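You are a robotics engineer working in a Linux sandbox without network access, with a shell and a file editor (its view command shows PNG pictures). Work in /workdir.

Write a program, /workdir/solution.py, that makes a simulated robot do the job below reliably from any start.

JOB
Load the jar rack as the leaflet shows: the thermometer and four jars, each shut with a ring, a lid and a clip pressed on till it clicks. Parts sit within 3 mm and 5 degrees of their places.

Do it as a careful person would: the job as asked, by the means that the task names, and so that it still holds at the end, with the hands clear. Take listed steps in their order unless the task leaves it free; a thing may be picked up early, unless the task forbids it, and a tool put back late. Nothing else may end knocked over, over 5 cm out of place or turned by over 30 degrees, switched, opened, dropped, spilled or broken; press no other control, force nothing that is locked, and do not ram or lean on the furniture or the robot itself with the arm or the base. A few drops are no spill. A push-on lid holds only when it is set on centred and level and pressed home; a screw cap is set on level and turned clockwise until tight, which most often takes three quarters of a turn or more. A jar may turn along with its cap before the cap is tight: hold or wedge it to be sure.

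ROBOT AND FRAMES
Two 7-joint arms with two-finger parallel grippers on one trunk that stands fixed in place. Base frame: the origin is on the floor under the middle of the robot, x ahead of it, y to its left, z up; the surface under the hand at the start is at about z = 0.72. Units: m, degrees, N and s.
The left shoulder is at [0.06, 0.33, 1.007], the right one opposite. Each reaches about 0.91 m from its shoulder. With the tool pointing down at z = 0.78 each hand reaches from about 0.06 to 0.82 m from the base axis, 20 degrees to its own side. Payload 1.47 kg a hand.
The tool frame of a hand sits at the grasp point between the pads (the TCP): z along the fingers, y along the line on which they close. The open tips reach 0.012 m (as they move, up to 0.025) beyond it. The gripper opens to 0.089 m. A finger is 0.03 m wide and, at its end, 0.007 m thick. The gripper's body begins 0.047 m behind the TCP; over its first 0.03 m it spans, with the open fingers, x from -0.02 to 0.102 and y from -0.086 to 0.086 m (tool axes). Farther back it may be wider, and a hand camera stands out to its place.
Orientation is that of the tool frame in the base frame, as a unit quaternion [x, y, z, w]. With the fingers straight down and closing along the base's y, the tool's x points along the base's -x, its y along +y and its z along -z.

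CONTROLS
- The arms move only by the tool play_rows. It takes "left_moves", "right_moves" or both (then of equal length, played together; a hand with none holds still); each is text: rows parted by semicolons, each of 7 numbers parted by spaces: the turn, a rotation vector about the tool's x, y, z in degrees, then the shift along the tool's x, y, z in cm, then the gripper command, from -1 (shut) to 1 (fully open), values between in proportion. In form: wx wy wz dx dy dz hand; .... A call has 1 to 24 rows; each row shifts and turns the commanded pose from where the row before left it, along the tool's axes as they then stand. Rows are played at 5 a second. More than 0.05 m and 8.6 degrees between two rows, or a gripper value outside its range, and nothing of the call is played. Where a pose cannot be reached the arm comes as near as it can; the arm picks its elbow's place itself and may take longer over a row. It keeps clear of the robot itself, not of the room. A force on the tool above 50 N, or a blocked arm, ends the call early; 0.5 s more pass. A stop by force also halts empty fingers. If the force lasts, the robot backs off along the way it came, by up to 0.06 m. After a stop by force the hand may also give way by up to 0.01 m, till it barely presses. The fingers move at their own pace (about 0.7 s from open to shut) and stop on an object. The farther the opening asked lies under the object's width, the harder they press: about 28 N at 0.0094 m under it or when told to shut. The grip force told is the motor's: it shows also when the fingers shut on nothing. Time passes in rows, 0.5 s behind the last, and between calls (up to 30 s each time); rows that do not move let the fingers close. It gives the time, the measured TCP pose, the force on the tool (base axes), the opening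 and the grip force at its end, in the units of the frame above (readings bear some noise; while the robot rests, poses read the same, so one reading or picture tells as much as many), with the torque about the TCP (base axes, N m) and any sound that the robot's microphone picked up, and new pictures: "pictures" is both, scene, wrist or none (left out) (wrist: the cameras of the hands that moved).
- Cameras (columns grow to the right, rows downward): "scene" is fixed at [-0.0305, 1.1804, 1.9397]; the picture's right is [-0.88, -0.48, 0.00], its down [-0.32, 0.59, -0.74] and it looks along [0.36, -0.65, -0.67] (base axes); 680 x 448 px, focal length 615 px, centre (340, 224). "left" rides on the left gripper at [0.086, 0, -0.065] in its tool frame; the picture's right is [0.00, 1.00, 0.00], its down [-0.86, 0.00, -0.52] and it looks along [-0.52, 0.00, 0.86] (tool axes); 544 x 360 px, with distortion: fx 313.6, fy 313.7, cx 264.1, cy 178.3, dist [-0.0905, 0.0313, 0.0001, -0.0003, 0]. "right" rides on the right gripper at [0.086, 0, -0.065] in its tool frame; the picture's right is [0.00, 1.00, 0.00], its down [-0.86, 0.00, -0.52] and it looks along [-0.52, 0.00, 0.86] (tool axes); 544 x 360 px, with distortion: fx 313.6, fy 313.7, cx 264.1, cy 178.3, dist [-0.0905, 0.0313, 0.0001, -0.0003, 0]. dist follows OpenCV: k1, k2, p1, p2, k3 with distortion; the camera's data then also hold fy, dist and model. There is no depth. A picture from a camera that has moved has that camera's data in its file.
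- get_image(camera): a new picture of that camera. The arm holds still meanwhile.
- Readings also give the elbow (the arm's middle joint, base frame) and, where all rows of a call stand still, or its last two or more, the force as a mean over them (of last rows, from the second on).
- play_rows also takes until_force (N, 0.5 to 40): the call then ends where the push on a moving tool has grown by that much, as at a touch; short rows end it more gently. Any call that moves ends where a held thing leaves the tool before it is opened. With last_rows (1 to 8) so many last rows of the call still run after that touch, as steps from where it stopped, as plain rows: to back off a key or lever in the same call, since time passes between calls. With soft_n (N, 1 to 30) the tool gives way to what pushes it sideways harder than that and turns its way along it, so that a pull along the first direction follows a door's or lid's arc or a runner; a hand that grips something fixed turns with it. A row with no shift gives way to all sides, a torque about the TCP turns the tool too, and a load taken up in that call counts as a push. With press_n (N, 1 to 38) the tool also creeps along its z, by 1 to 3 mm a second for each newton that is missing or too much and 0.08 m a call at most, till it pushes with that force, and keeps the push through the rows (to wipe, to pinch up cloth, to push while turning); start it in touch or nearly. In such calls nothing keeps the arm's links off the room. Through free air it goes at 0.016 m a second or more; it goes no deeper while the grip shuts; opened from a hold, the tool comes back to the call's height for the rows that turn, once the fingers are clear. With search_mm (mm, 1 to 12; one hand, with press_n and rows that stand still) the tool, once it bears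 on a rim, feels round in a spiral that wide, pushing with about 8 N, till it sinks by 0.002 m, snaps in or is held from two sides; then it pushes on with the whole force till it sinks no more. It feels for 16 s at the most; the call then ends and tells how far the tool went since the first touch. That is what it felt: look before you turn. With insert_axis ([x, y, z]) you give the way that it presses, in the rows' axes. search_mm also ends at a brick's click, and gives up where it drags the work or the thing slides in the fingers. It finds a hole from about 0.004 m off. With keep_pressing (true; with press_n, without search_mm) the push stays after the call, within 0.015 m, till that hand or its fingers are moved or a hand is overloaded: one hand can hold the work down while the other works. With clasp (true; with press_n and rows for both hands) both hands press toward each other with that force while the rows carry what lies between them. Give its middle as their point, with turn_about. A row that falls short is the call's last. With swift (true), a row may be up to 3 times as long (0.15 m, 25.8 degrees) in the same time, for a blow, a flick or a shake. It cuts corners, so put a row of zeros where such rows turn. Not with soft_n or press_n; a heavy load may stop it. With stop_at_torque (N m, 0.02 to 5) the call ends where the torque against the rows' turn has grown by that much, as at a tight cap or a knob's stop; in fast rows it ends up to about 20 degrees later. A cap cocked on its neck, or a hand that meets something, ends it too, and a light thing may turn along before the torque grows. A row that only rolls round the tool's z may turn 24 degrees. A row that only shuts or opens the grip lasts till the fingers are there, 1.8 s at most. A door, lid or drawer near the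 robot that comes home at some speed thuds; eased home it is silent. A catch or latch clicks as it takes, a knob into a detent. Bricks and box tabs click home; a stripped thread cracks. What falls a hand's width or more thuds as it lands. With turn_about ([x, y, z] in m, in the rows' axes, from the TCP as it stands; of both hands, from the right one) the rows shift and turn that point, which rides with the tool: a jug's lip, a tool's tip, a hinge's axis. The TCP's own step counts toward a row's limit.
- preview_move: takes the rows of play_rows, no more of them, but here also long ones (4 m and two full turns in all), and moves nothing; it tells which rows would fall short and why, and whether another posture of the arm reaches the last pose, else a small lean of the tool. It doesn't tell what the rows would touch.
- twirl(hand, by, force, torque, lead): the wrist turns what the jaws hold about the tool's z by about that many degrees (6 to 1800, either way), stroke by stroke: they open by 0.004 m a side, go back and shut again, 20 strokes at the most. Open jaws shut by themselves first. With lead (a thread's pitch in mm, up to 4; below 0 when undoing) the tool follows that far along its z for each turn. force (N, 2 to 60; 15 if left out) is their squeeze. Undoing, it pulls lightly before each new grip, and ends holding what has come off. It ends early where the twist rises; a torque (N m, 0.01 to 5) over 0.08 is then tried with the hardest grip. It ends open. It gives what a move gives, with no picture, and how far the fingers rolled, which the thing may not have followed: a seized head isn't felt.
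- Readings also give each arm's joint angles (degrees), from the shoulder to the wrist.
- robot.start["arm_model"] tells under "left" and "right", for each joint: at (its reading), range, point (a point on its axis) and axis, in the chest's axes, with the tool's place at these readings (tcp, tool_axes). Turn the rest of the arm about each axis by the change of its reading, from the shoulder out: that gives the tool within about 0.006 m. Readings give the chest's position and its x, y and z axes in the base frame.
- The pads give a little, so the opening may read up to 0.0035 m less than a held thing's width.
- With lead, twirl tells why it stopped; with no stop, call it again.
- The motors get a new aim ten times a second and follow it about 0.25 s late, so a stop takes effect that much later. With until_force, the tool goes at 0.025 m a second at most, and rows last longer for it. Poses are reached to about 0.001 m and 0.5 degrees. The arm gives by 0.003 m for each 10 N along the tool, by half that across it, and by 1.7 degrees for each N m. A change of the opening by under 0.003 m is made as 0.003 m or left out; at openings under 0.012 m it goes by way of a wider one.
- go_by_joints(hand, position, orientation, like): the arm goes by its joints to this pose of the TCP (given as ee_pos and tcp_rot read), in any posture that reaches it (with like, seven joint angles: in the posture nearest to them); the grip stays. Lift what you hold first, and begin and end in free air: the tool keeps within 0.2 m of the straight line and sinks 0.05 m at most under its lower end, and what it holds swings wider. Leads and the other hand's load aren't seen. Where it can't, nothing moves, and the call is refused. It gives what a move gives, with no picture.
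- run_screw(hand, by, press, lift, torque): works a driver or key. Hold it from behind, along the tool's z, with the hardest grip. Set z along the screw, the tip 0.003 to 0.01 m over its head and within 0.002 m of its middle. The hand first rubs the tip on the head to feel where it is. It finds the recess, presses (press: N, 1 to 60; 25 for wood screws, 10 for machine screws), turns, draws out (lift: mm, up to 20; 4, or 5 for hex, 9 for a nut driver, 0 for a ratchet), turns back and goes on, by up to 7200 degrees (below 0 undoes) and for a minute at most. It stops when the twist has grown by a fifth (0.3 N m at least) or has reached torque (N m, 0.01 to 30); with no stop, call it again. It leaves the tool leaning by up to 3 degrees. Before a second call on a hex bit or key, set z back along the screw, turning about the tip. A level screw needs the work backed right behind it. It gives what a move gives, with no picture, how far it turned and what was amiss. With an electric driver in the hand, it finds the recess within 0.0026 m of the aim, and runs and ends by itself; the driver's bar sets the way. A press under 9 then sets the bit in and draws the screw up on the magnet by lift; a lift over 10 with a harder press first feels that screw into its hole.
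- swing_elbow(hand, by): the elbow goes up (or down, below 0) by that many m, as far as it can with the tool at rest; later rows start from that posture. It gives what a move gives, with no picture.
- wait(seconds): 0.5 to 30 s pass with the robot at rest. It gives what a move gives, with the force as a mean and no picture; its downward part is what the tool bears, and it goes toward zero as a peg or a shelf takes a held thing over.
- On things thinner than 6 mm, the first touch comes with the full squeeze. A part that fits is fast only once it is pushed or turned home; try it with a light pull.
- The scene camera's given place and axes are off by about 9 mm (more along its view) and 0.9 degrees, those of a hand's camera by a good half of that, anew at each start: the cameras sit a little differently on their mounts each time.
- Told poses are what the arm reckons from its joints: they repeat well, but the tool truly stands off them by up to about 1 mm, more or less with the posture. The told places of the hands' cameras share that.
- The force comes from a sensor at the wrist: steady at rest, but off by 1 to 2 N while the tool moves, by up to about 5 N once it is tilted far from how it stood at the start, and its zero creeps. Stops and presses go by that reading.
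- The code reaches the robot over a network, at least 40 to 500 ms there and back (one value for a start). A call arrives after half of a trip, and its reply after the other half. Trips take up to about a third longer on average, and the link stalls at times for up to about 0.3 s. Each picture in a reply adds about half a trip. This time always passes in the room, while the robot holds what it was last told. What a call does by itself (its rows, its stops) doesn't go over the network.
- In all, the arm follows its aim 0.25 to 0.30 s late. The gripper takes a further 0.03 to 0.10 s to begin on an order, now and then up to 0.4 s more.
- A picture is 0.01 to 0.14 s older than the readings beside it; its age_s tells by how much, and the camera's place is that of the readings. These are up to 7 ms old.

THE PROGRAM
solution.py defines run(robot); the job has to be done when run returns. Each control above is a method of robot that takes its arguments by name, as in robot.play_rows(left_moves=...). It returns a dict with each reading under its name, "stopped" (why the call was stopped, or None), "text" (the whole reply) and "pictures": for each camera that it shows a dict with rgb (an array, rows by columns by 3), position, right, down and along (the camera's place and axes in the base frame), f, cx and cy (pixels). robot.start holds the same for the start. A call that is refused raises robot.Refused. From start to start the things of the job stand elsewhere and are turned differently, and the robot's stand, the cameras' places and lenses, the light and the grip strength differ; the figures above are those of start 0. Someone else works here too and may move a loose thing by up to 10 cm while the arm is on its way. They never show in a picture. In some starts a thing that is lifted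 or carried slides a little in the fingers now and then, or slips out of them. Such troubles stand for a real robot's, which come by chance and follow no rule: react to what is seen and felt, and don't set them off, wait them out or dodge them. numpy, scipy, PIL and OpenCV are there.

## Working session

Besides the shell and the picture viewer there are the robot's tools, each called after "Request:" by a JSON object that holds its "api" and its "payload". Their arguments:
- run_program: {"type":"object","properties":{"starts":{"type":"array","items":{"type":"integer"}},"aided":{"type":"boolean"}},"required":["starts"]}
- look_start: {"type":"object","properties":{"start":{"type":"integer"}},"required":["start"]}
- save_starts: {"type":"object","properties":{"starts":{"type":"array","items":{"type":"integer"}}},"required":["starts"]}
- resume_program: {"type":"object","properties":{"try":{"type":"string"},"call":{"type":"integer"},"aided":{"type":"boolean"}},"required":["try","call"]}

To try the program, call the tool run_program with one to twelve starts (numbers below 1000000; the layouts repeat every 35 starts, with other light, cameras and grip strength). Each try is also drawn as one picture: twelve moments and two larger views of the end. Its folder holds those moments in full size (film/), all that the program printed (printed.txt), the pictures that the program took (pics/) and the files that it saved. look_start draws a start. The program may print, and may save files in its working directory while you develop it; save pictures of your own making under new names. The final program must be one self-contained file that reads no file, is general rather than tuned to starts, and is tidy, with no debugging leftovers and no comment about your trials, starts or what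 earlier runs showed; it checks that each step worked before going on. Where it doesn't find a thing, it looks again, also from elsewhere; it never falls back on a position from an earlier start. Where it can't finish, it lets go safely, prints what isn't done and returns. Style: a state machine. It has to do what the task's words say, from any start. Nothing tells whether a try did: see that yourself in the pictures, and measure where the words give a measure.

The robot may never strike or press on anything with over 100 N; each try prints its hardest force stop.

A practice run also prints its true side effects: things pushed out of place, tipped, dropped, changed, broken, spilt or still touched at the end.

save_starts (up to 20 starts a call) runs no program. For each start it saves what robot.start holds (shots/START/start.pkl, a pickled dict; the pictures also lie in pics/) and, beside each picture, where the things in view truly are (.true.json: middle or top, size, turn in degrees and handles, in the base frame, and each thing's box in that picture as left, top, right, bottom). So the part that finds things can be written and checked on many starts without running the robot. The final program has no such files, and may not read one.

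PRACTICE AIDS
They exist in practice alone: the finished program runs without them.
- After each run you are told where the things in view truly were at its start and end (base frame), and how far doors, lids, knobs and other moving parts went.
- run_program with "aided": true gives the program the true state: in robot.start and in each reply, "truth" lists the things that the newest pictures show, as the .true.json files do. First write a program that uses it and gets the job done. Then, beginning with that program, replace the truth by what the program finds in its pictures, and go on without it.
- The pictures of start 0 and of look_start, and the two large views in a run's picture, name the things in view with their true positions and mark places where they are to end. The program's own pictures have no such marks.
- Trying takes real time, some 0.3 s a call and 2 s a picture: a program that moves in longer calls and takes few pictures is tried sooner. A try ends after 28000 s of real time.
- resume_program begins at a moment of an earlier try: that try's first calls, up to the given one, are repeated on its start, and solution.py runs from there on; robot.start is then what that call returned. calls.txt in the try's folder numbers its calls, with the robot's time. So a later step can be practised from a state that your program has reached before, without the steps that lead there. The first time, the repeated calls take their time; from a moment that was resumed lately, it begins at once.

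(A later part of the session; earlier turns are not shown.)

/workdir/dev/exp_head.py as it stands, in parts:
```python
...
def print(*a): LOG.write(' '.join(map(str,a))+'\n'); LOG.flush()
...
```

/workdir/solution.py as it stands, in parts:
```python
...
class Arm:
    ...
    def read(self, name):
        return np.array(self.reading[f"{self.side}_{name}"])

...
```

```bash
cd /workdir; sed -n '430,466p' runs/037_start145/calls.txt | tr '\n' ';'; cat > dev/exp_click.py <<'E'
import numpy as np, cv2
def run(robot):
    side='left'
    def show(tag,r):
        t=r['text']; notes=[l[:100] for l in t.split('\n') if 'heard' in l]
        print(tag,np.round(1000*np.array(r[side+'_ee_pos']),1),'F',r[side+'_ft_force'],'T',r[side+'_ft_torque'],'gap',r[side+'_finger_gap'],(r['stopped'] or '')[:40],notes)
    def truth(r):
        for x in r.get('truth') or []:
            if np.hypot(x['centre'][0]-.636,x['centre'][1]-.04)<.02: print('   ',{k:v for k,v in x.items() if k in('name','centre','tilt','yaw')})
    def rows(text,**k):
        return robot.play_rows(**{side+'_moves':text},pictures=k.pop('pictures','none'),**k)
    r=rows('0 0 0 0 0 0 1',pictures='wrist'); show('start',r); truth(r)
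    show('shut',rows('0 0 0 0 0 0 -1;0 0 0 0 0 0 -1'))
    show('down',rows(';'.join(['0 0 0 0 0 1 -1']*6+['0 0 0 0 0 .2 -1']*8),until_force=4))
    n=0
    for i in range(14):
        r=rows('0 0 0 0 0 .3 -1'); n+=1; show('press',r)
        if 'heard' in r['text'] or np.linalg.norm(r[side+'_ft_force'])>42: break
    show('wait',robot.wait(seconds=3))
    r=rows('0 0 0 0 0 0 -1',pictures='both'); truth(r)
    show('ease',rows(';'.join(['0 0 0 0 0 -.3 -1']*n+['0 0 0 0 0 -1 -1']*3)))
    r=rows('0 0 0 0 0 0 -.25;0 0 0 0 0 0 -.25',pictures='both'); show('open',r); truth(r)
E
cp dev/exp_click.py solution.py
```

```text
430 1018.0 s play_rows;431 1023.8 s play_rows;432 1026.7 s play_rows;433 1028.2 s swing_elbow;434 1028.3 s get_image;435 1030.0 s play_rows;436 1034.5 s play_rows;437 1035.8 s play_rows;438 1037.2 s play_rows;439 1038.5 s play_rows;440 1039.8 s play_rows;441 1041.0 s play_rows;442 1043.1 s play_rows;443 1044.4 s play_rows;444 1045.9 s play_rows;445 1046.0 s get_image;446 1048.5 s play_rows;447 1048.7 s get_image;448 1050.6 s play_rows;449 1051.7 s play_rows;450 1056.4 s play_rows;451 1057.7 s play_rows;452 1059.0 s play_rows;453 1060.4 s play_rows;454 1061.7 s play_rows;455 1063.0 s play_rows;456 1064.3 s play_rows;457 1065.6 s play_rows;458 1067.0 s play_rows;459 1068.3 s play_rows;460 1070.8 s play_rows;461 1073.0 s play_rows;462 1074.5 s play_rows;463 1078.7 s play_rows;464 1078.9 s get_image;465 1080.7 s play_rows;466 1081.8 s play_rows;
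```

Request:
{"api": "resume_program", "payload": {"try": "037_start145", "call": 446, "aided": true}}

```text
start 145: the program ran to its end; ended at 1076 s after 18 calls; force stops 0; side effects: none; picture: runs/038_start145/film.png
truly, at the start (base frame, m): jar rack middle [0.684, 0.005, 0.751], turned -81.0 degrees; cherry jar middle [0.683, 0.357, 0.769], turned -91.0 degrees; rubber sealing ring middle [0.598, 0.369, 0.74], turned -91.0 degrees; glass jar lid middle [0.669, -0.161, 0.737], turned -99.0 degrees; cherry jar middle [0.681, 0.238, 0.769], turned 122.0 degrees; rubber sealing ring middle [0.597, 0.306, 0.74], turned -91.0 degrees; glass jar lid middle [0.595, -0.268, 0.737], turned -94.0 degrees; cherry jar middle [0.768, 0.355, 0.769], turned -91.0 degrees; rubber sealing ring middle [0.595, 0.243, 0.74], turned -91.0 degrees; glass jar lid middle [0.756, -0.172, 0.737], turned 34.0 degrees; cherry jar middle [0.766, 0.27, 0.769], turned -91.0 degrees; rubber sealing ring middle [0.593, 0.18, 0.74], turned -91.0 degrees; glass jar lid middle [0.81, -0.296, 0.735], turned 79.0 degrees; preserving thermometer middle [0.749, 0.18, 0.798], turned -91.0 degrees; spring clip middle [0.523, -0.335, 0.731], turned -174.0 degrees; spring clip middle [0.591, -0.426, 0.726], turned 8.0 degrees
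truly, at the end (base frame, m): jar rack middle [0.684, 0.004, 0.751], turned -81.0 degrees; cherry jar middle [0.636, 0.04, 0.769], turned 57.0 degrees; rubber sealing ring middle [0.72, 0.055, 0.8], turned 16.0 degrees; glass jar lid middle [0.733, -0.031, 0.81], turned -88.0 degrees; cherry jar middle [0.72, 0.054, 0.769], turned 116.0 degrees; rubber sealing ring middle [0.635, 0.039, 0.8], turned -37.0 degrees; glass jar lid middle [0.637, 0.04, 0.81], turned -166.0 degrees; cherry jar middle [0.734, -0.032, 0.769], turned -113.0 degrees; rubber sealing ring middle [0.65, -0.046, 0.8], turned 126.0 degrees; glass jar lid middle [0.719, 0.054, 0.81], turned 65.0 degrees; cherry jar middle [0.649, -0.045, 0.769], turned -146.0 degrees; rubber sealing ring middle [0.733, -0.031, 0.8], turned -113.0 degrees; glass jar lid middle [0.648, -0.044, 0.81], turned -167.0 degrees; preserving thermometer middle [0.749, 0.18, 0.798], turned -91.0 degrees; spring clip middle [0.637, 0.04, 0.81], turned 99.0 degrees; spring clip middle [0.734, -0.032, 0.81], turned 102.0 degrees
start [636.9  40.7 926.5] F [0.1, 1.4, -0.7] T [-0.2, 0.03, -0.01] gap 0.0889  []
    {'name': 'cherry jar', 'centre': [0.636, 0.04, 0.769], 'yaw': 57.0, 'tilt': 0}
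    {'name': 'rubber sealing ring', 'centre': [0.635, 0.04, 0.8], 'yaw': -37.0, 'tilt': 0}
    {'name': 'glass jar lid', 'centre': [0.637, 0.04, 0.81], 'yaw': -166.0, 'tilt': 0}
    {'name': 'spring clip', 'centre': [0.638, 0.04, 0.81], 'yaw': 99.0, 'tilt': 0}
shut [636.8  40.7 926.5] F [0.1, 1.2, -0.7] T [-0.18, 0.04, -0.01] gap 0.0  []
down [637.4  40.1 855.1] F [0.0, 1.0, -0.2] T [-0.17, 0.0, -0.01] gap 0.0 stopped in row 14 (left hand): the force []
press [637.7  40.  855.1] F [0.3, 1.0, 3.4] T [-0.17, 0.0, 0.0] gap 0.0  []
press [637.8  39.9 855.1] F [-1.4, 2.0, 7.4] T [-0.13, 0.06, -0.01] gap 0.0  []
press [638.4  39.5 855.2] F [-2.3, 2.9, 11.3] T [-0.15, 0.12, -0.01] gap 0.0  []
press [638.6  39.3 855.2] F [-3.5, 3.7, 15.3] T [-0.12, 0.16, -0.01] gap 0.0  []
press [638.8  39.1 855.3] F [-4.8, 4.7, 19.4] T [-0.13, 0.23, 0.0] gap 0.0  []
press [639.   38.9 855.3] F [-5.5, 5.1, 23.1] T [-0.09, 0.25, -0.01] gap 0.0  []
press [639.6  38.5 855.5] F [-7.0, 5.9, 27.3] T [-0.06, 0.3, -0.01] gap 0.0  []
press [639.9  38.1 855.5] F [-7.5, 6.4, 30.9] T [-0.06, 0.32, -0.01] gap 0.0  []
press [640.5  37.5 855.7] F [-8.5, 7.3, 34.8] T [-0.07, 0.38, 0.0] gap 0.0  []
press [641.1  37.3 856. ] F [-9.5, 8.2, 40.0] T [0.08, 0.48, 0.0] gap 0.0  []
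press [641.4  37.  856.1] F [-9.8, 8.5, 43.6] T [0.07, 0.48, -0.01] gap 0.0  []
wait [641.8  36.8 856. ] F [-8.9, 7.8, 43.3] T [0.07, 0.45, -0.01] gap 0.0  []
    {'name': 'cherry jar', 'centre': [0.637, 0.039, 0.77], 'yaw': 57.0, 'tilt': 3}
    {'name': 'rubber sealing ring', 'centre': [0.638, 0.037, 0.801], 'yaw': -36.0, 'tilt': 3}
    {'name': 'glass jar lid', 'centre': [0.64, 0.037, 0.811], 'yaw': -166.0, 'tilt': 3}
    {'name': 'spring clip', 'centre': [0.642, 0.037, 0.81], 'yaw': 99.0, 'tilt': 3}
ease [636.8  40.5 885.1] F [0.3, 1.3, -0.8] T [-0.2, 0.06, -0.01] gap 0.0  []
open [637.   40.4 885.3] F [0.3, 1.3, -0.6] T [-0.2, 0.07, -0.01] gap 0.0329  []
    {'name': 'cherry jar', 'centre': [0.636, 0.04, 0.769], 'yaw': 57.0, 'tilt': 0}
    {'name': 'rubber sealing ring', 'centre': [0.635, 0.039, 0.8], 'yaw': -37.0, 'tilt': 0}
    {'name': 'glass jar lid', 'centre': [0.637, 0.04, 0.81], 'yaw': -166.0, 'tilt': 0}
    {'name': 'spring clip', 'centre': [0.637, 0.04, 0.81], 'yaw': 99.0, 'tilt': 0}
```

```bash
cd /workdir; cp /tmp/solution_037.py solution.py; python - <<'E'
import re,glob,numpy as np
num=lambda s:np.array([float(x) for x in re.findall(r'-?\d+\.?\d*',s)])
for f in sorted(glob.glob('/workdir/runs/03[1-6]*/log.txt')):
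    txt=open(f).read(); out=[]
    for blk in re.split(r'\n(?=[A-Z_]+ #)',txt):
        if not blk.startswith(('PUT','PRESS_HOME')): continue
        rows=[(num(b),'snap' in c) for a,b,c in re.findall(r'play_rows  \[(.*?)\] F \[(.*?)\](.*)',blk)]
        if not rows: continue
        z=[r[0][2]-rows[0][0][2] for r in rows]; sn=[i for i,r in enumerate(rows) if r[1]]
        tag='H' if blk[1]=='R' else 'p'
        if sn: out.append('%s(%d-%d]'%(tag,z[sn[0]-1],z[sn[0]]))
        elif max(z)>14: out.append('%s no%d'%(tag,max(z)))
    if out: print(f.split('/')[-2],' '.join(out))
E
```

```text
031_start42 p(16-18] p(20-15] p(18-20] p(22-18]
031_start46 p(15-19] p(13-19] p(20-17] p(17-18]
031_start52 p(21-17] p(14-20] p(9-13] p(13-16]
031_start66 p(14-19] p(20-19] p no19 H(21-26] p no18 H(23-26]
031_start69 p(20-23] p(15-21] p no20 H(20-24]
031_start72 p no17 H(26-29] p(18-21] p no17 H(19-23] p(6-10]
031_start73 p no18 H(19-24] p(9-12] p no18 H(22-26] p(16-18]
031_start75 p(11-15] p(15-17] p(14-18] p(15-17]
031_start76 p no20 H(23-26] p(14-18] p no19 H(24-28] p no18 H no43 H(18-23]
031_start79 p(14-16] p(15-15] p no17 H no46 p(14-17] p no17 H(20-25]
032_start100 p(16-19] p(22-16] p(13-16] p(14-17]
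032_start101 p(19-23] p(15-20] p no22 p(18-22] p(18-18]
032_start104 p(22-25] p(20-19] p no19 H(25-29] p no21 H(22-27]
032_start115 p(16-16] p(12-16] p(22-18] p(11-16]
032_start48 p no20 H(21-25] p(21-25] p no20 p(13-18] p(9-16]
032_start49 p(11-14] p no18 H no44 p(9-14] p(8-14] p no22 H(22-27]
032_start51 p(15-18] p(11-17] p no18 H(22-26] p(12-16]
032_start54 p(11-15] p(9-13] p no20 p(13-17] p no19 H(22-26]
032_start58 p(12-14] p no17 H(21-23] p(16-16] p(14-18]
032_start61 p(9-13] p(9-13] p no19 H(21-26] p no17 H(24-28]
032_start62 p(17-16] p(6-13] p(9-13] p(6-11]
033_start56 p(17-21] p(16-20] p(14-19] p(10-15]
033_start63 p no18 H(20-23] p(16-16] p(19-18] p(15-16]
033_start64 p(16-18] p(9-12] p(15-16] p(11-16]
033_start67 p(16-19] H(21-25] p(16-17] p no20 H(19-23]
033_start68 p(12-16] p(10-15] p no17 H no46 p(13-17] p(21-17]
033_start70 p(12-16] p(13-16] p(11-15] p no16 H(19-23]
033_start74 p no19 H(21-23] p(16-16] p(17-16] p(11-16]
033_start83 p(12-15] p(17-18] p(15-17] p(14-16]
033_start85 H(16-19] p no18 H(23-26] p no20 H(21-25] p(12-15]
033_start90 p(14-18] p(7-12] p(13-17] p(14-18]
033_start92 p(16-21] p no17 H(20-24] p(12-17] p no19 H(20-24]
036_start121 p(12-15] p no21 H(24-27] p(19-24] p(16-19]
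036_start126 p(18-22] p(13-17] p(11-14] p(10-14]
036_start128 p(15-15] p(11-17] p(15-15] p(19-18]
036_start131 p(13-16] p(11-15] p no22 H(23-26]
036_start132 p(23-26] p(9-14] p(17-20] p(13-18]
```

```bash
cd /workdir; python - <<'E'
import re,glob,numpy as np
for f in sorted(glob.glob('/workdir/runs/03[1-6]*/log.txt')):
    txt=open(f).read(); B=re.split(r'\n(?=[A-Z_]+ #)',txt)
    for i,blk in enumerate(B):
        if blk.startswith('PRESS_HOME'):
            mv=[m for b in B[:i] for m in re.findall(r'MOVE clip.* (\w+ hold.*?) t\d',b)][-1]
            ver=re.findall(r'narrow clip (.*)',B[i-2]); cl=re.findall(r'narrow clip (.*)',blk)
            lid=[m for b in B[:i] for m in re.findall(r'narrow lid (.*)',b)][-1]
            rows=re.findall(r'play_rows  \[(.*?)\] F \[(.*?)\](.*)',blk)
            k=[j for j,r in enumerate(rows) if 'snap' in r[2]]
            if not rows: continue
            r=rows[k[0]] if k else rows[-2]
            print(f.split('/')[-2][1:].replace('_start','_'),'OK ' if k else 'NO ',mv[:40].replace('hold ','').replace('seat ','s'),'|lid',lid[5:].split(' t0')[0],re.findall(r'ERR (\[.*?\])',lid),'|clip',cl[0][5:].replace('t0.0 ',''),'|F',r[1])
E
```

```text
31_66 OK  right 1 30>-60 s1 [534.3  29.7  |lid (533.1 29.6 809.7) ['[-0.9  1.6 -0.3]'] |clip (533.6 30.8 811.0) y79.2 |F -3.6 -3.  26.9
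31_66 OK  right 1 60>-30 s0 [617.   11.4  |lid (617.3 10.7 809.7) ['[ 0.3  1.7 -0.3]'] |clip (617.9 14.1 811.0) y80.0 |F -5.  -2.8 27.1
31_69 OK  right 1 60>-30 s0 [653.6 131.4  |lid (653.1 130.4 809.7) ['[ 1.1  0.4 -0.3]'] |clip (653.9 129.4 811.0) y102.2 |F -4.9  2.1 25.1
31_72 OK  right 1 60>-30 s2 [682.2  -6.3  |lid (682.0 -6.4 809.7) ['[-1.  -0.4 -0.3]'] |clip (682.8 -5.2 811.0) y94.4 |F -4.2 -2.2 29. 
31_72 OK  left 1 65>-40 s1 [606.2 -99.4 8 |lid (604.9 -98.3 809.7) ['[-1.1  0.7 -0.3]'] |clip (605.2 -101.2 811.0) y-84.1 ERR [-0.8 -1.2 -1. ] t0 y96.0 |F -5.2 -1.7 23.5
31_73 OK  right 1 29>30 s2 [741.3  45.5 8 |lid (741.7 45.9 809.7) ['[-0.3  0.9 -0.3]'] |clip (742.9 45.4 811.0) y-89.4 |F -5.2  1.9 23.6
31_73 OK  right 1 -30>60 s3 [655.3  42.5  |lid (656.0 43.9 809.7) ['[-1.   0.9 -0.3]'] |clip (657.0 44.2 811.0) y-89.8 ERR [ 1.   0.2 -1. ] t0 y90.0 |F -3.7  2.1 25.8
31_76 OK  right 1 10>10 s0 [675.8  31.5 8 |lid (675.1 30.3 809.7) ['[-0.9  1.3 -0.3]'] |clip (675.7 28.6 811.0) y-84.0 ERR [ 0.7 -0.4 -1. ] t0 y-84.0 |F -3.9  2.6 26.1
31_76 OK  right 1 60>-30 s2 [666.7 116.   |lid (666.9 115.1 809.7) ['[-1.1  0.1 -0.3]'] |clip (668.8 114.9 811.0) y96.7 ERR [ 0.8 -1.1 -1. ] t0 y96.0 |F -4.9  2.9 28.8
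31_76 NO  right 1 30>-60 s1 [590.7  19.4  |lid (591.4 20.0 809.7) ['[ 0.4 -0.  -0.3]'] |clip (592.5 22.4 811.0) y95.3 |F -3.3 -1.7 37. 
31_76 OK  right 1 30>-60 s1 [590.7  19.4  |lid 4 (621.6 -209.9 720.0) [] |clip (592.0 22.3 811.0) y95.4 |F -3.6 -2.4 23. 
31_79 NO  left 1 60>-30 s1 [539.1  21.2 8 |lid (540.2 22.3 809.7) ['[ 0.2  0.3 -0.3]'] |clip (541.5 22.8 811.0) y91.2 |F -4.   3.8 42.7
31_79 OK  left 1 60>-30 s1 [540.8  21.1 8 |lid (540.4 21.9 809.7) ['[ 0.4  0.9 -0.3]'] |clip (539.5 22.3 811.0) y89.4 |F -3.7  4.1 26.9
32_104 OK  right 1 60>-30 s0 [650.8 129.8  |lid (651.1 129.7 809.7) [] |clip (651.2 128.8 811.0) y-77.7 |F -3.7  1.2 28.4
32_104 OK  right 1 -40>50 s2 [633.2 215.   |lid (633.9 214.9 809.7) [] |clip (635.0 212.7 811.0) y104.0 |F -4.8  2.  27. 
32_48 OK  right 1 -20>-20 s0 [704.9  28.3 |lid (704.2 29.1 809.7) [] |clip (706.7 29.8 811.0) y95.0 |F -4.2  2.3 25.4
32_49 NO  right 1 30>-60 s3 [499.6 103.5  |lid (502.6 104.2 809.7) [] |clip (504.7 104.4 811.0) y-99.5 |F -2.8 -2.4 39.1
32_49 OK  right 1 -30>60 s1 [485.2  17.5  |lid (485.5 18.3 809.7) [] |clip (485.2 19.0 811.0) y-99.4 |F -2.6 -2.5 27.6
32_51 OK  right 1 60>-30 s1 [648.9  49.   |lid (651.6 48.7 809.7) [] |clip (650.9 50.3 811.0) y90.0 |F -5.3  1.4 26.2
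32_54 OK  right 1 -40>50 s1 [653.8  16.   |lid (653.2 15.5 809.7) [] |clip (654.8 13.7 811.0) y-92.1 |F -4.3  1.4 26.4
32_58 OK  left 1 60>-30 s2 [761.4 143.6 8 |lid (760.8 143.1 809.7) [] |clip (760.9 144.3 811.0) y90.9 |F -2.9  0.8 23.7
32_61 OK  right 1 60>-30 s3 [585.4  99.5  |lid (585.7 98.9 809.7) [] |clip (587.3 97.9 811.0) y98.4 |F -5.5  3.4 25.7
32_61 OK  right 1 60>-30 s1 [597.6  14.3  |lid (597.7 14.5 809.7) [] |clip (598.2 15.6 811.0) y-82.5 |F -4.5 -2.8 28.5
33_63 OK  right 1 60>-30 s0 [703.6 -26.3  |lid (702.5 -26.9 809.7) [] |clip (703.5 -26.1 811.0) y86.2 |F -4.7 -1.5 23.8
33_67 OK  right 1 -30>60 s3 [574.9 121.8  |lid (574.9 121.8 809.7) [] |clip (572.5 120.6 811.0) y91.8 |F -3.1  0.7 25.6
33_67 OK  right 1 60>-30 s1 [575.9  35.1  |lid (574.8 35.1 809.7) [] |clip (574.4 34.0 811.0) y90.4 |F -3.9  1.4 24.3
33_68 NO  right 1 36>-40 s3 [614.8 165.2  |lid (613.5 163.7 809.7) [] |clip (614.7 165.4 811.0) y86.9 |F -3.9  2.5 41.9
33_70 OK  right 1 60>-30 s1 [603.5 -45.3  |lid (603.9 -45.5 809.7) [] |clip (603.8 -45.7 811.0) y85.6 |F -2.1  2.1 22.4
33_74 OK  right 1 -19>-20 s2 [689.1  12.6 |lid (689.6 12.7 809.7) [] |clip (689.3 13.1 811.0) y97.5 |F -2.2  1.3 23.4
33_85 OK  right 1 30>30 s0 [749.6  19.1 8 |lid (748.0 17.3 809.7) [] |clip (749.2 16.8 811.0) y89.5 |F -3.3  0.8 18.7
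33_85 OK  left 1 60>-30 s2 [754.9 102.  8 |lid (755.2 103.0 809.7) [] |clip (756.1 101.3 811.0) y-95.6 |F -3.8  0.8 25.9
33_85 OK  right 1 8>10 s1 [661.3  24.6 81 |lid (661.8 22.5 809.7) [] |clip (661.3 21.3 811.0) y86.1 |F -4.7  2.2 24.9
33_92 OK  right 1 60>-30 s1 [496.2 -83.7  |lid (495.9 -83.5 809.7) [] |clip (496.3 -84.4 811.0) y-96.8 |F -2.6  3.1 24.2
33_92 OK  left 1 60>-30 s2 [591.7  -6.8 8 |lid (593.1 -6.9 809.7) [] |clip (591.4 -7.7 811.0) y81.2 |F -2.6 -2.1 23.5
36_121 OK  left 1 10>10 s2 [737.8 134.9 81 |lid (737.8 133.8 809.7) ['[-0.2 -1.2 -0.3]'] |clip (737.1 133.8 811.0) y88.9 ERR [ 1.1 -1.2 -1. ] t0 y89.0 |F -3.5  0.4 27.8
36_131 OK  right 1 60>-30 s2 [672.9 109.4  |lid (672.1 110.0 809.7) ['[-0.9  0.  -0.3]'] |clip (672.2 110.6 811.0) y97.1 ERR [ 1.2  0.6 -1. ] t0 y97.0 |F -3.6  2.3 27. 
```

```bash
cd /workdir; cat > dev/exp_click.py <<'E'
import numpy as np
from scipy.spatial.transform import Rotation
SIDE='left'; C=(.636,.04); NUDGES=[0,-1,-1,-1,-1]
def run(robot):
    side=SIDE; S={}
    P=lambda r:np.array(r[side+'_ee_pos'])
    def show(tag,r):
        print(tag,np.round(1000*P(r),1),'F',r[side+'_ft_force'],'SNAP' if 'snap' in r['text'] else '')
    def truth():
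        r=robot.play_rows(**{side+'_moves':'0 0 0 0 0 0 %f'%S['g']},pictures='both')
        print('   ',[(x['name'][-4:],[round(1000*c) for c in x['centre']],x['tilt']) for x in r.get('truth') or [] if np.hypot(x['centre'][0]-C[0],x['centre'][1]-C[1])<.02])
    def go(to,step=.01,rest=0,**k):
        d=to-S['aim']; n=max(1,int(np.ceil(np.linalg.norm(d)/step))); v=100*S['R'].T@d/n
        r=robot.play_rows(**{side+'_moves':';'.join(['0 0 0 %f %f %f %f'%(*v,S['g'])]*n+['0 0 0 0 0 0 %f'%S['g']]*rest)},pictures='none',**k)
        S['aim']=P(r) if r['stopped'] else to.copy(); return r
    r=robot.start; S.update(aim=P(r),R=Rotation.from_quat(r[side+'_tcp_rot']).as_matrix(),g=-1)
    Z=np.array([0,0,1.]); across=S['R'][:,0]*np.sign(S['R'][0,0]); across[2]=0
    go(S['aim'],rest=2); top=S['aim'].copy(); top[2]=.868; r=go(top,rest=1); off=S['aim']-P(r); off[2]=0
    mid=np.array([.6374,.0401,.868])
    for nudge in NUDGES:
        if nudge:
            mid=mid+across*nudge/1000; a=mid+off+across*(.015+.0056+.004); go(a); go(a-Z*(.868-.8445)); r=go(S['aim']-across*.004,step=.001,rest=1); show('nudged',r)
            go(S['aim']+across*.004); go(a)
        go(mid+off); truth(); r=go(mid+off-Z*.02,step=.002,until_force=4); start=P(r); show('touch',r); k=np.zeros(3)
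        for i in range(12):
            err=(start-P(r))*(1,1,0); k+=.5*err
            r=go(S['aim']-.003*Z+err+k,step=.002); show(' press',r)
            if 'snap' in r['text'] or r[side+'_ft_force'][2]>31: break
        truth(); snap='snap' in r['text']
        go(start+.001*Z,step=.005); go(mid+off)
        if snap: break
    truth()
E
cp dev/exp_click.py solution.py
```

```text
(no output)
```

Request:
{"api": "resume_program", "payload": {"try": "037_start145", "call": 446, "aided": true}}

```text
start 145: the program ran to its end; ended at 1095 s after 35 calls; force stops 0; side effects: none; picture: runs/039_start145/film.png
truly, at the start (base frame, m): jar rack middle [0.684, 0.005, 0.751], turned -81.0 degrees; cherry jar middle [0.683, 0.357, 0.769], turned -91.0 degrees; rubber sealing ring middle [0.598, 0.369, 0.74], turned -91.0 degrees; glass jar lid middle [0.669, -0.161, 0.737], turned -99.0 degrees; cherry jar middle [0.681, 0.238, 0.769], turned 122.0 degrees; rubber sealing ring middle [0.597, 0.306, 0.74], turned -91.0 degrees; glass jar lid middle [0.595, -0.268, 0.737], turned -94.0 degrees; cherry jar middle [0.768, 0.355, 0.769], turned -91.0 degrees; rubber sealing ring middle [0.595, 0.243, 0.74], turned -91.0 degrees; glass jar lid middle [0.756, -0.172, 0.737], turned 34.0 degrees; cherry jar middle [0.766, 0.27, 0.769], turned -91.0 degrees; rubber sealing ring middle [0.593, 0.18, 0.74], turned -91.0 degrees; glass jar lid middle [0.81, -0.296, 0.735], turned 79.0 degrees; preserving thermometer middle [0.749, 0.18, 0.798], turned -91.0 degrees; spring clip middle [0.523, -0.335, 0.731], turned -174.0 degrees; spring clip middle [0.591, -0.426, 0.726], turned 8.0 degrees
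truly, at the end (base frame, m): jar rack middle [0.684, 0.005, 0.751], turned -81.0 degrees; cherry jar middle [0.634, 0.041, 0.769], turned 57.0 degrees; glass jar lid middle [0.733, -0.031, 0.81], turned -88.0 degrees; cherry jar middle [0.72, 0.054, 0.769], turned 116.0 degrees; rubber sealing ring middle [0.634, 0.04, 0.8], turned -37.0 degrees; glass jar lid middle [0.635, 0.041, 0.81], turned -166.0 degrees; cherry jar middle [0.734, -0.032, 0.769], turned -113.0 degrees; rubber sealing ring middle [0.65, -0.046, 0.8], turned 126.0 degrees; glass jar lid middle [0.719, 0.054, 0.81], turned 65.0 degrees; cherry jar middle [0.649, -0.045, 0.769], turned -146.0 degrees; rubber sealing ring middle [0.733, -0.031, 0.8], turned -113.0 degrees; glass jar lid middle [0.648, -0.044, 0.81], turned -167.0 degrees; preserving thermometer middle [0.749, 0.18, 0.798], turned -91.0 degrees; spring clip middle [0.634, 0.041, 0.81], turned 100.0 degrees; spring clip middle [0.734, -0.032, 0.81], turned 102.0 degrees; spring clip middle [0.72, 0.054, 0.81], turned 101.0 degrees
    [(' jar', [636, 40, 769], 0), ('ring', [635, 40, 800], 0), (' lid', [637, 40, 810], 0), ('clip', [638, 40, 810], 0)]
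touch [637.9  39.7 855.3] F [-0.1, 1.4, 0.0] 
 press [638.   39.6 855.3] F [-0.2, 1.2, 3.4] 
 press [638.1  39.5 855.3] F [-1.4, 2.2, 7.5] 
 press [638.3  39.4 855.3] F [-1.3, 2.3, 10.9] 
 press [638.3  39.4 855.2] F [-1.4, 2.7, 14.7] 
 press [638.2  39.4 855.2] F [-1.4, 2.6, 18.1] 
 press [638.1  39.5 855.2] F [-1.5, 2.0, 21.6] 
 press [637.8  39.6 855.2] F [0.6, 1.2, 24.5] 
 press [637.8  39.6 855.2] F [0.4, 1.4, 28.2] 
 press [637.7  39.8 855.2] F [0.2, 0.8, 31.9] 
    [(' jar', [636, 40, 769], 0), ('ring', [635, 40, 800], 0), (' lid', [637, 40, 810], 0), ('clip', [638, 39, 810], 0)]
nudged [655.8  44.9 844.5] F [0.1, 1.1, -0.5] 
    [(' jar', [635, 40, 769], 0), ('ring', [635, 40, 800], 0), (' lid', [636, 40, 810], 0), ('clip', [635, 40, 810], 0)]
touch [635.9  39.3 855.2] F [-0.1, 1.3, 0.1] 
 press [636.   39.2 855.2] F [0.1, 1.2, 3.6] 
 press [636.1  39.1 855.2] F [-1.8, 2.4, 7.8] 
 press [636.4  38.8 855.2] F [-1.4, 2.5, 11.3] 
 press [636.6  38.8 855.1] F [-2.5, 2.1, 15.1] 
 press [636.4  39.  855.1] F [-0.3, 0.9, 17.9] 
 press [636.1  39.3 855.1] F [1.8, -0.2, 20.7] SNAP
    [(' jar', [635, 40, 769], 0), ('ring', [635, 40, 800], 0), (' lid', [636, 40, 810], 0), ('clip', [635, 40, 810], 0)]
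    [(' jar', [634, 41, 769], 0), ('ring', [634, 40, 800], 0), (' lid', [635, 41, 810], 0), ('clip', [634, 41, 810], 0)]
```

```bash
cd /workdir; cp /tmp/solution_037.py solution.py
```

```text
(no output)
```

```bash
cd /workdir; ls; wc -l src/*.py
```

```text
dev
out
pics
runs
shots
solution.py
src
start0
   117 src/a_base.py
   169 src/b_arm.py
   294 src/c_view.py
   185 src/d_kinds.py
   370 src/e_find.py
   338 src/f_plan.py
   669 src/g_job.py
  2142 total
```

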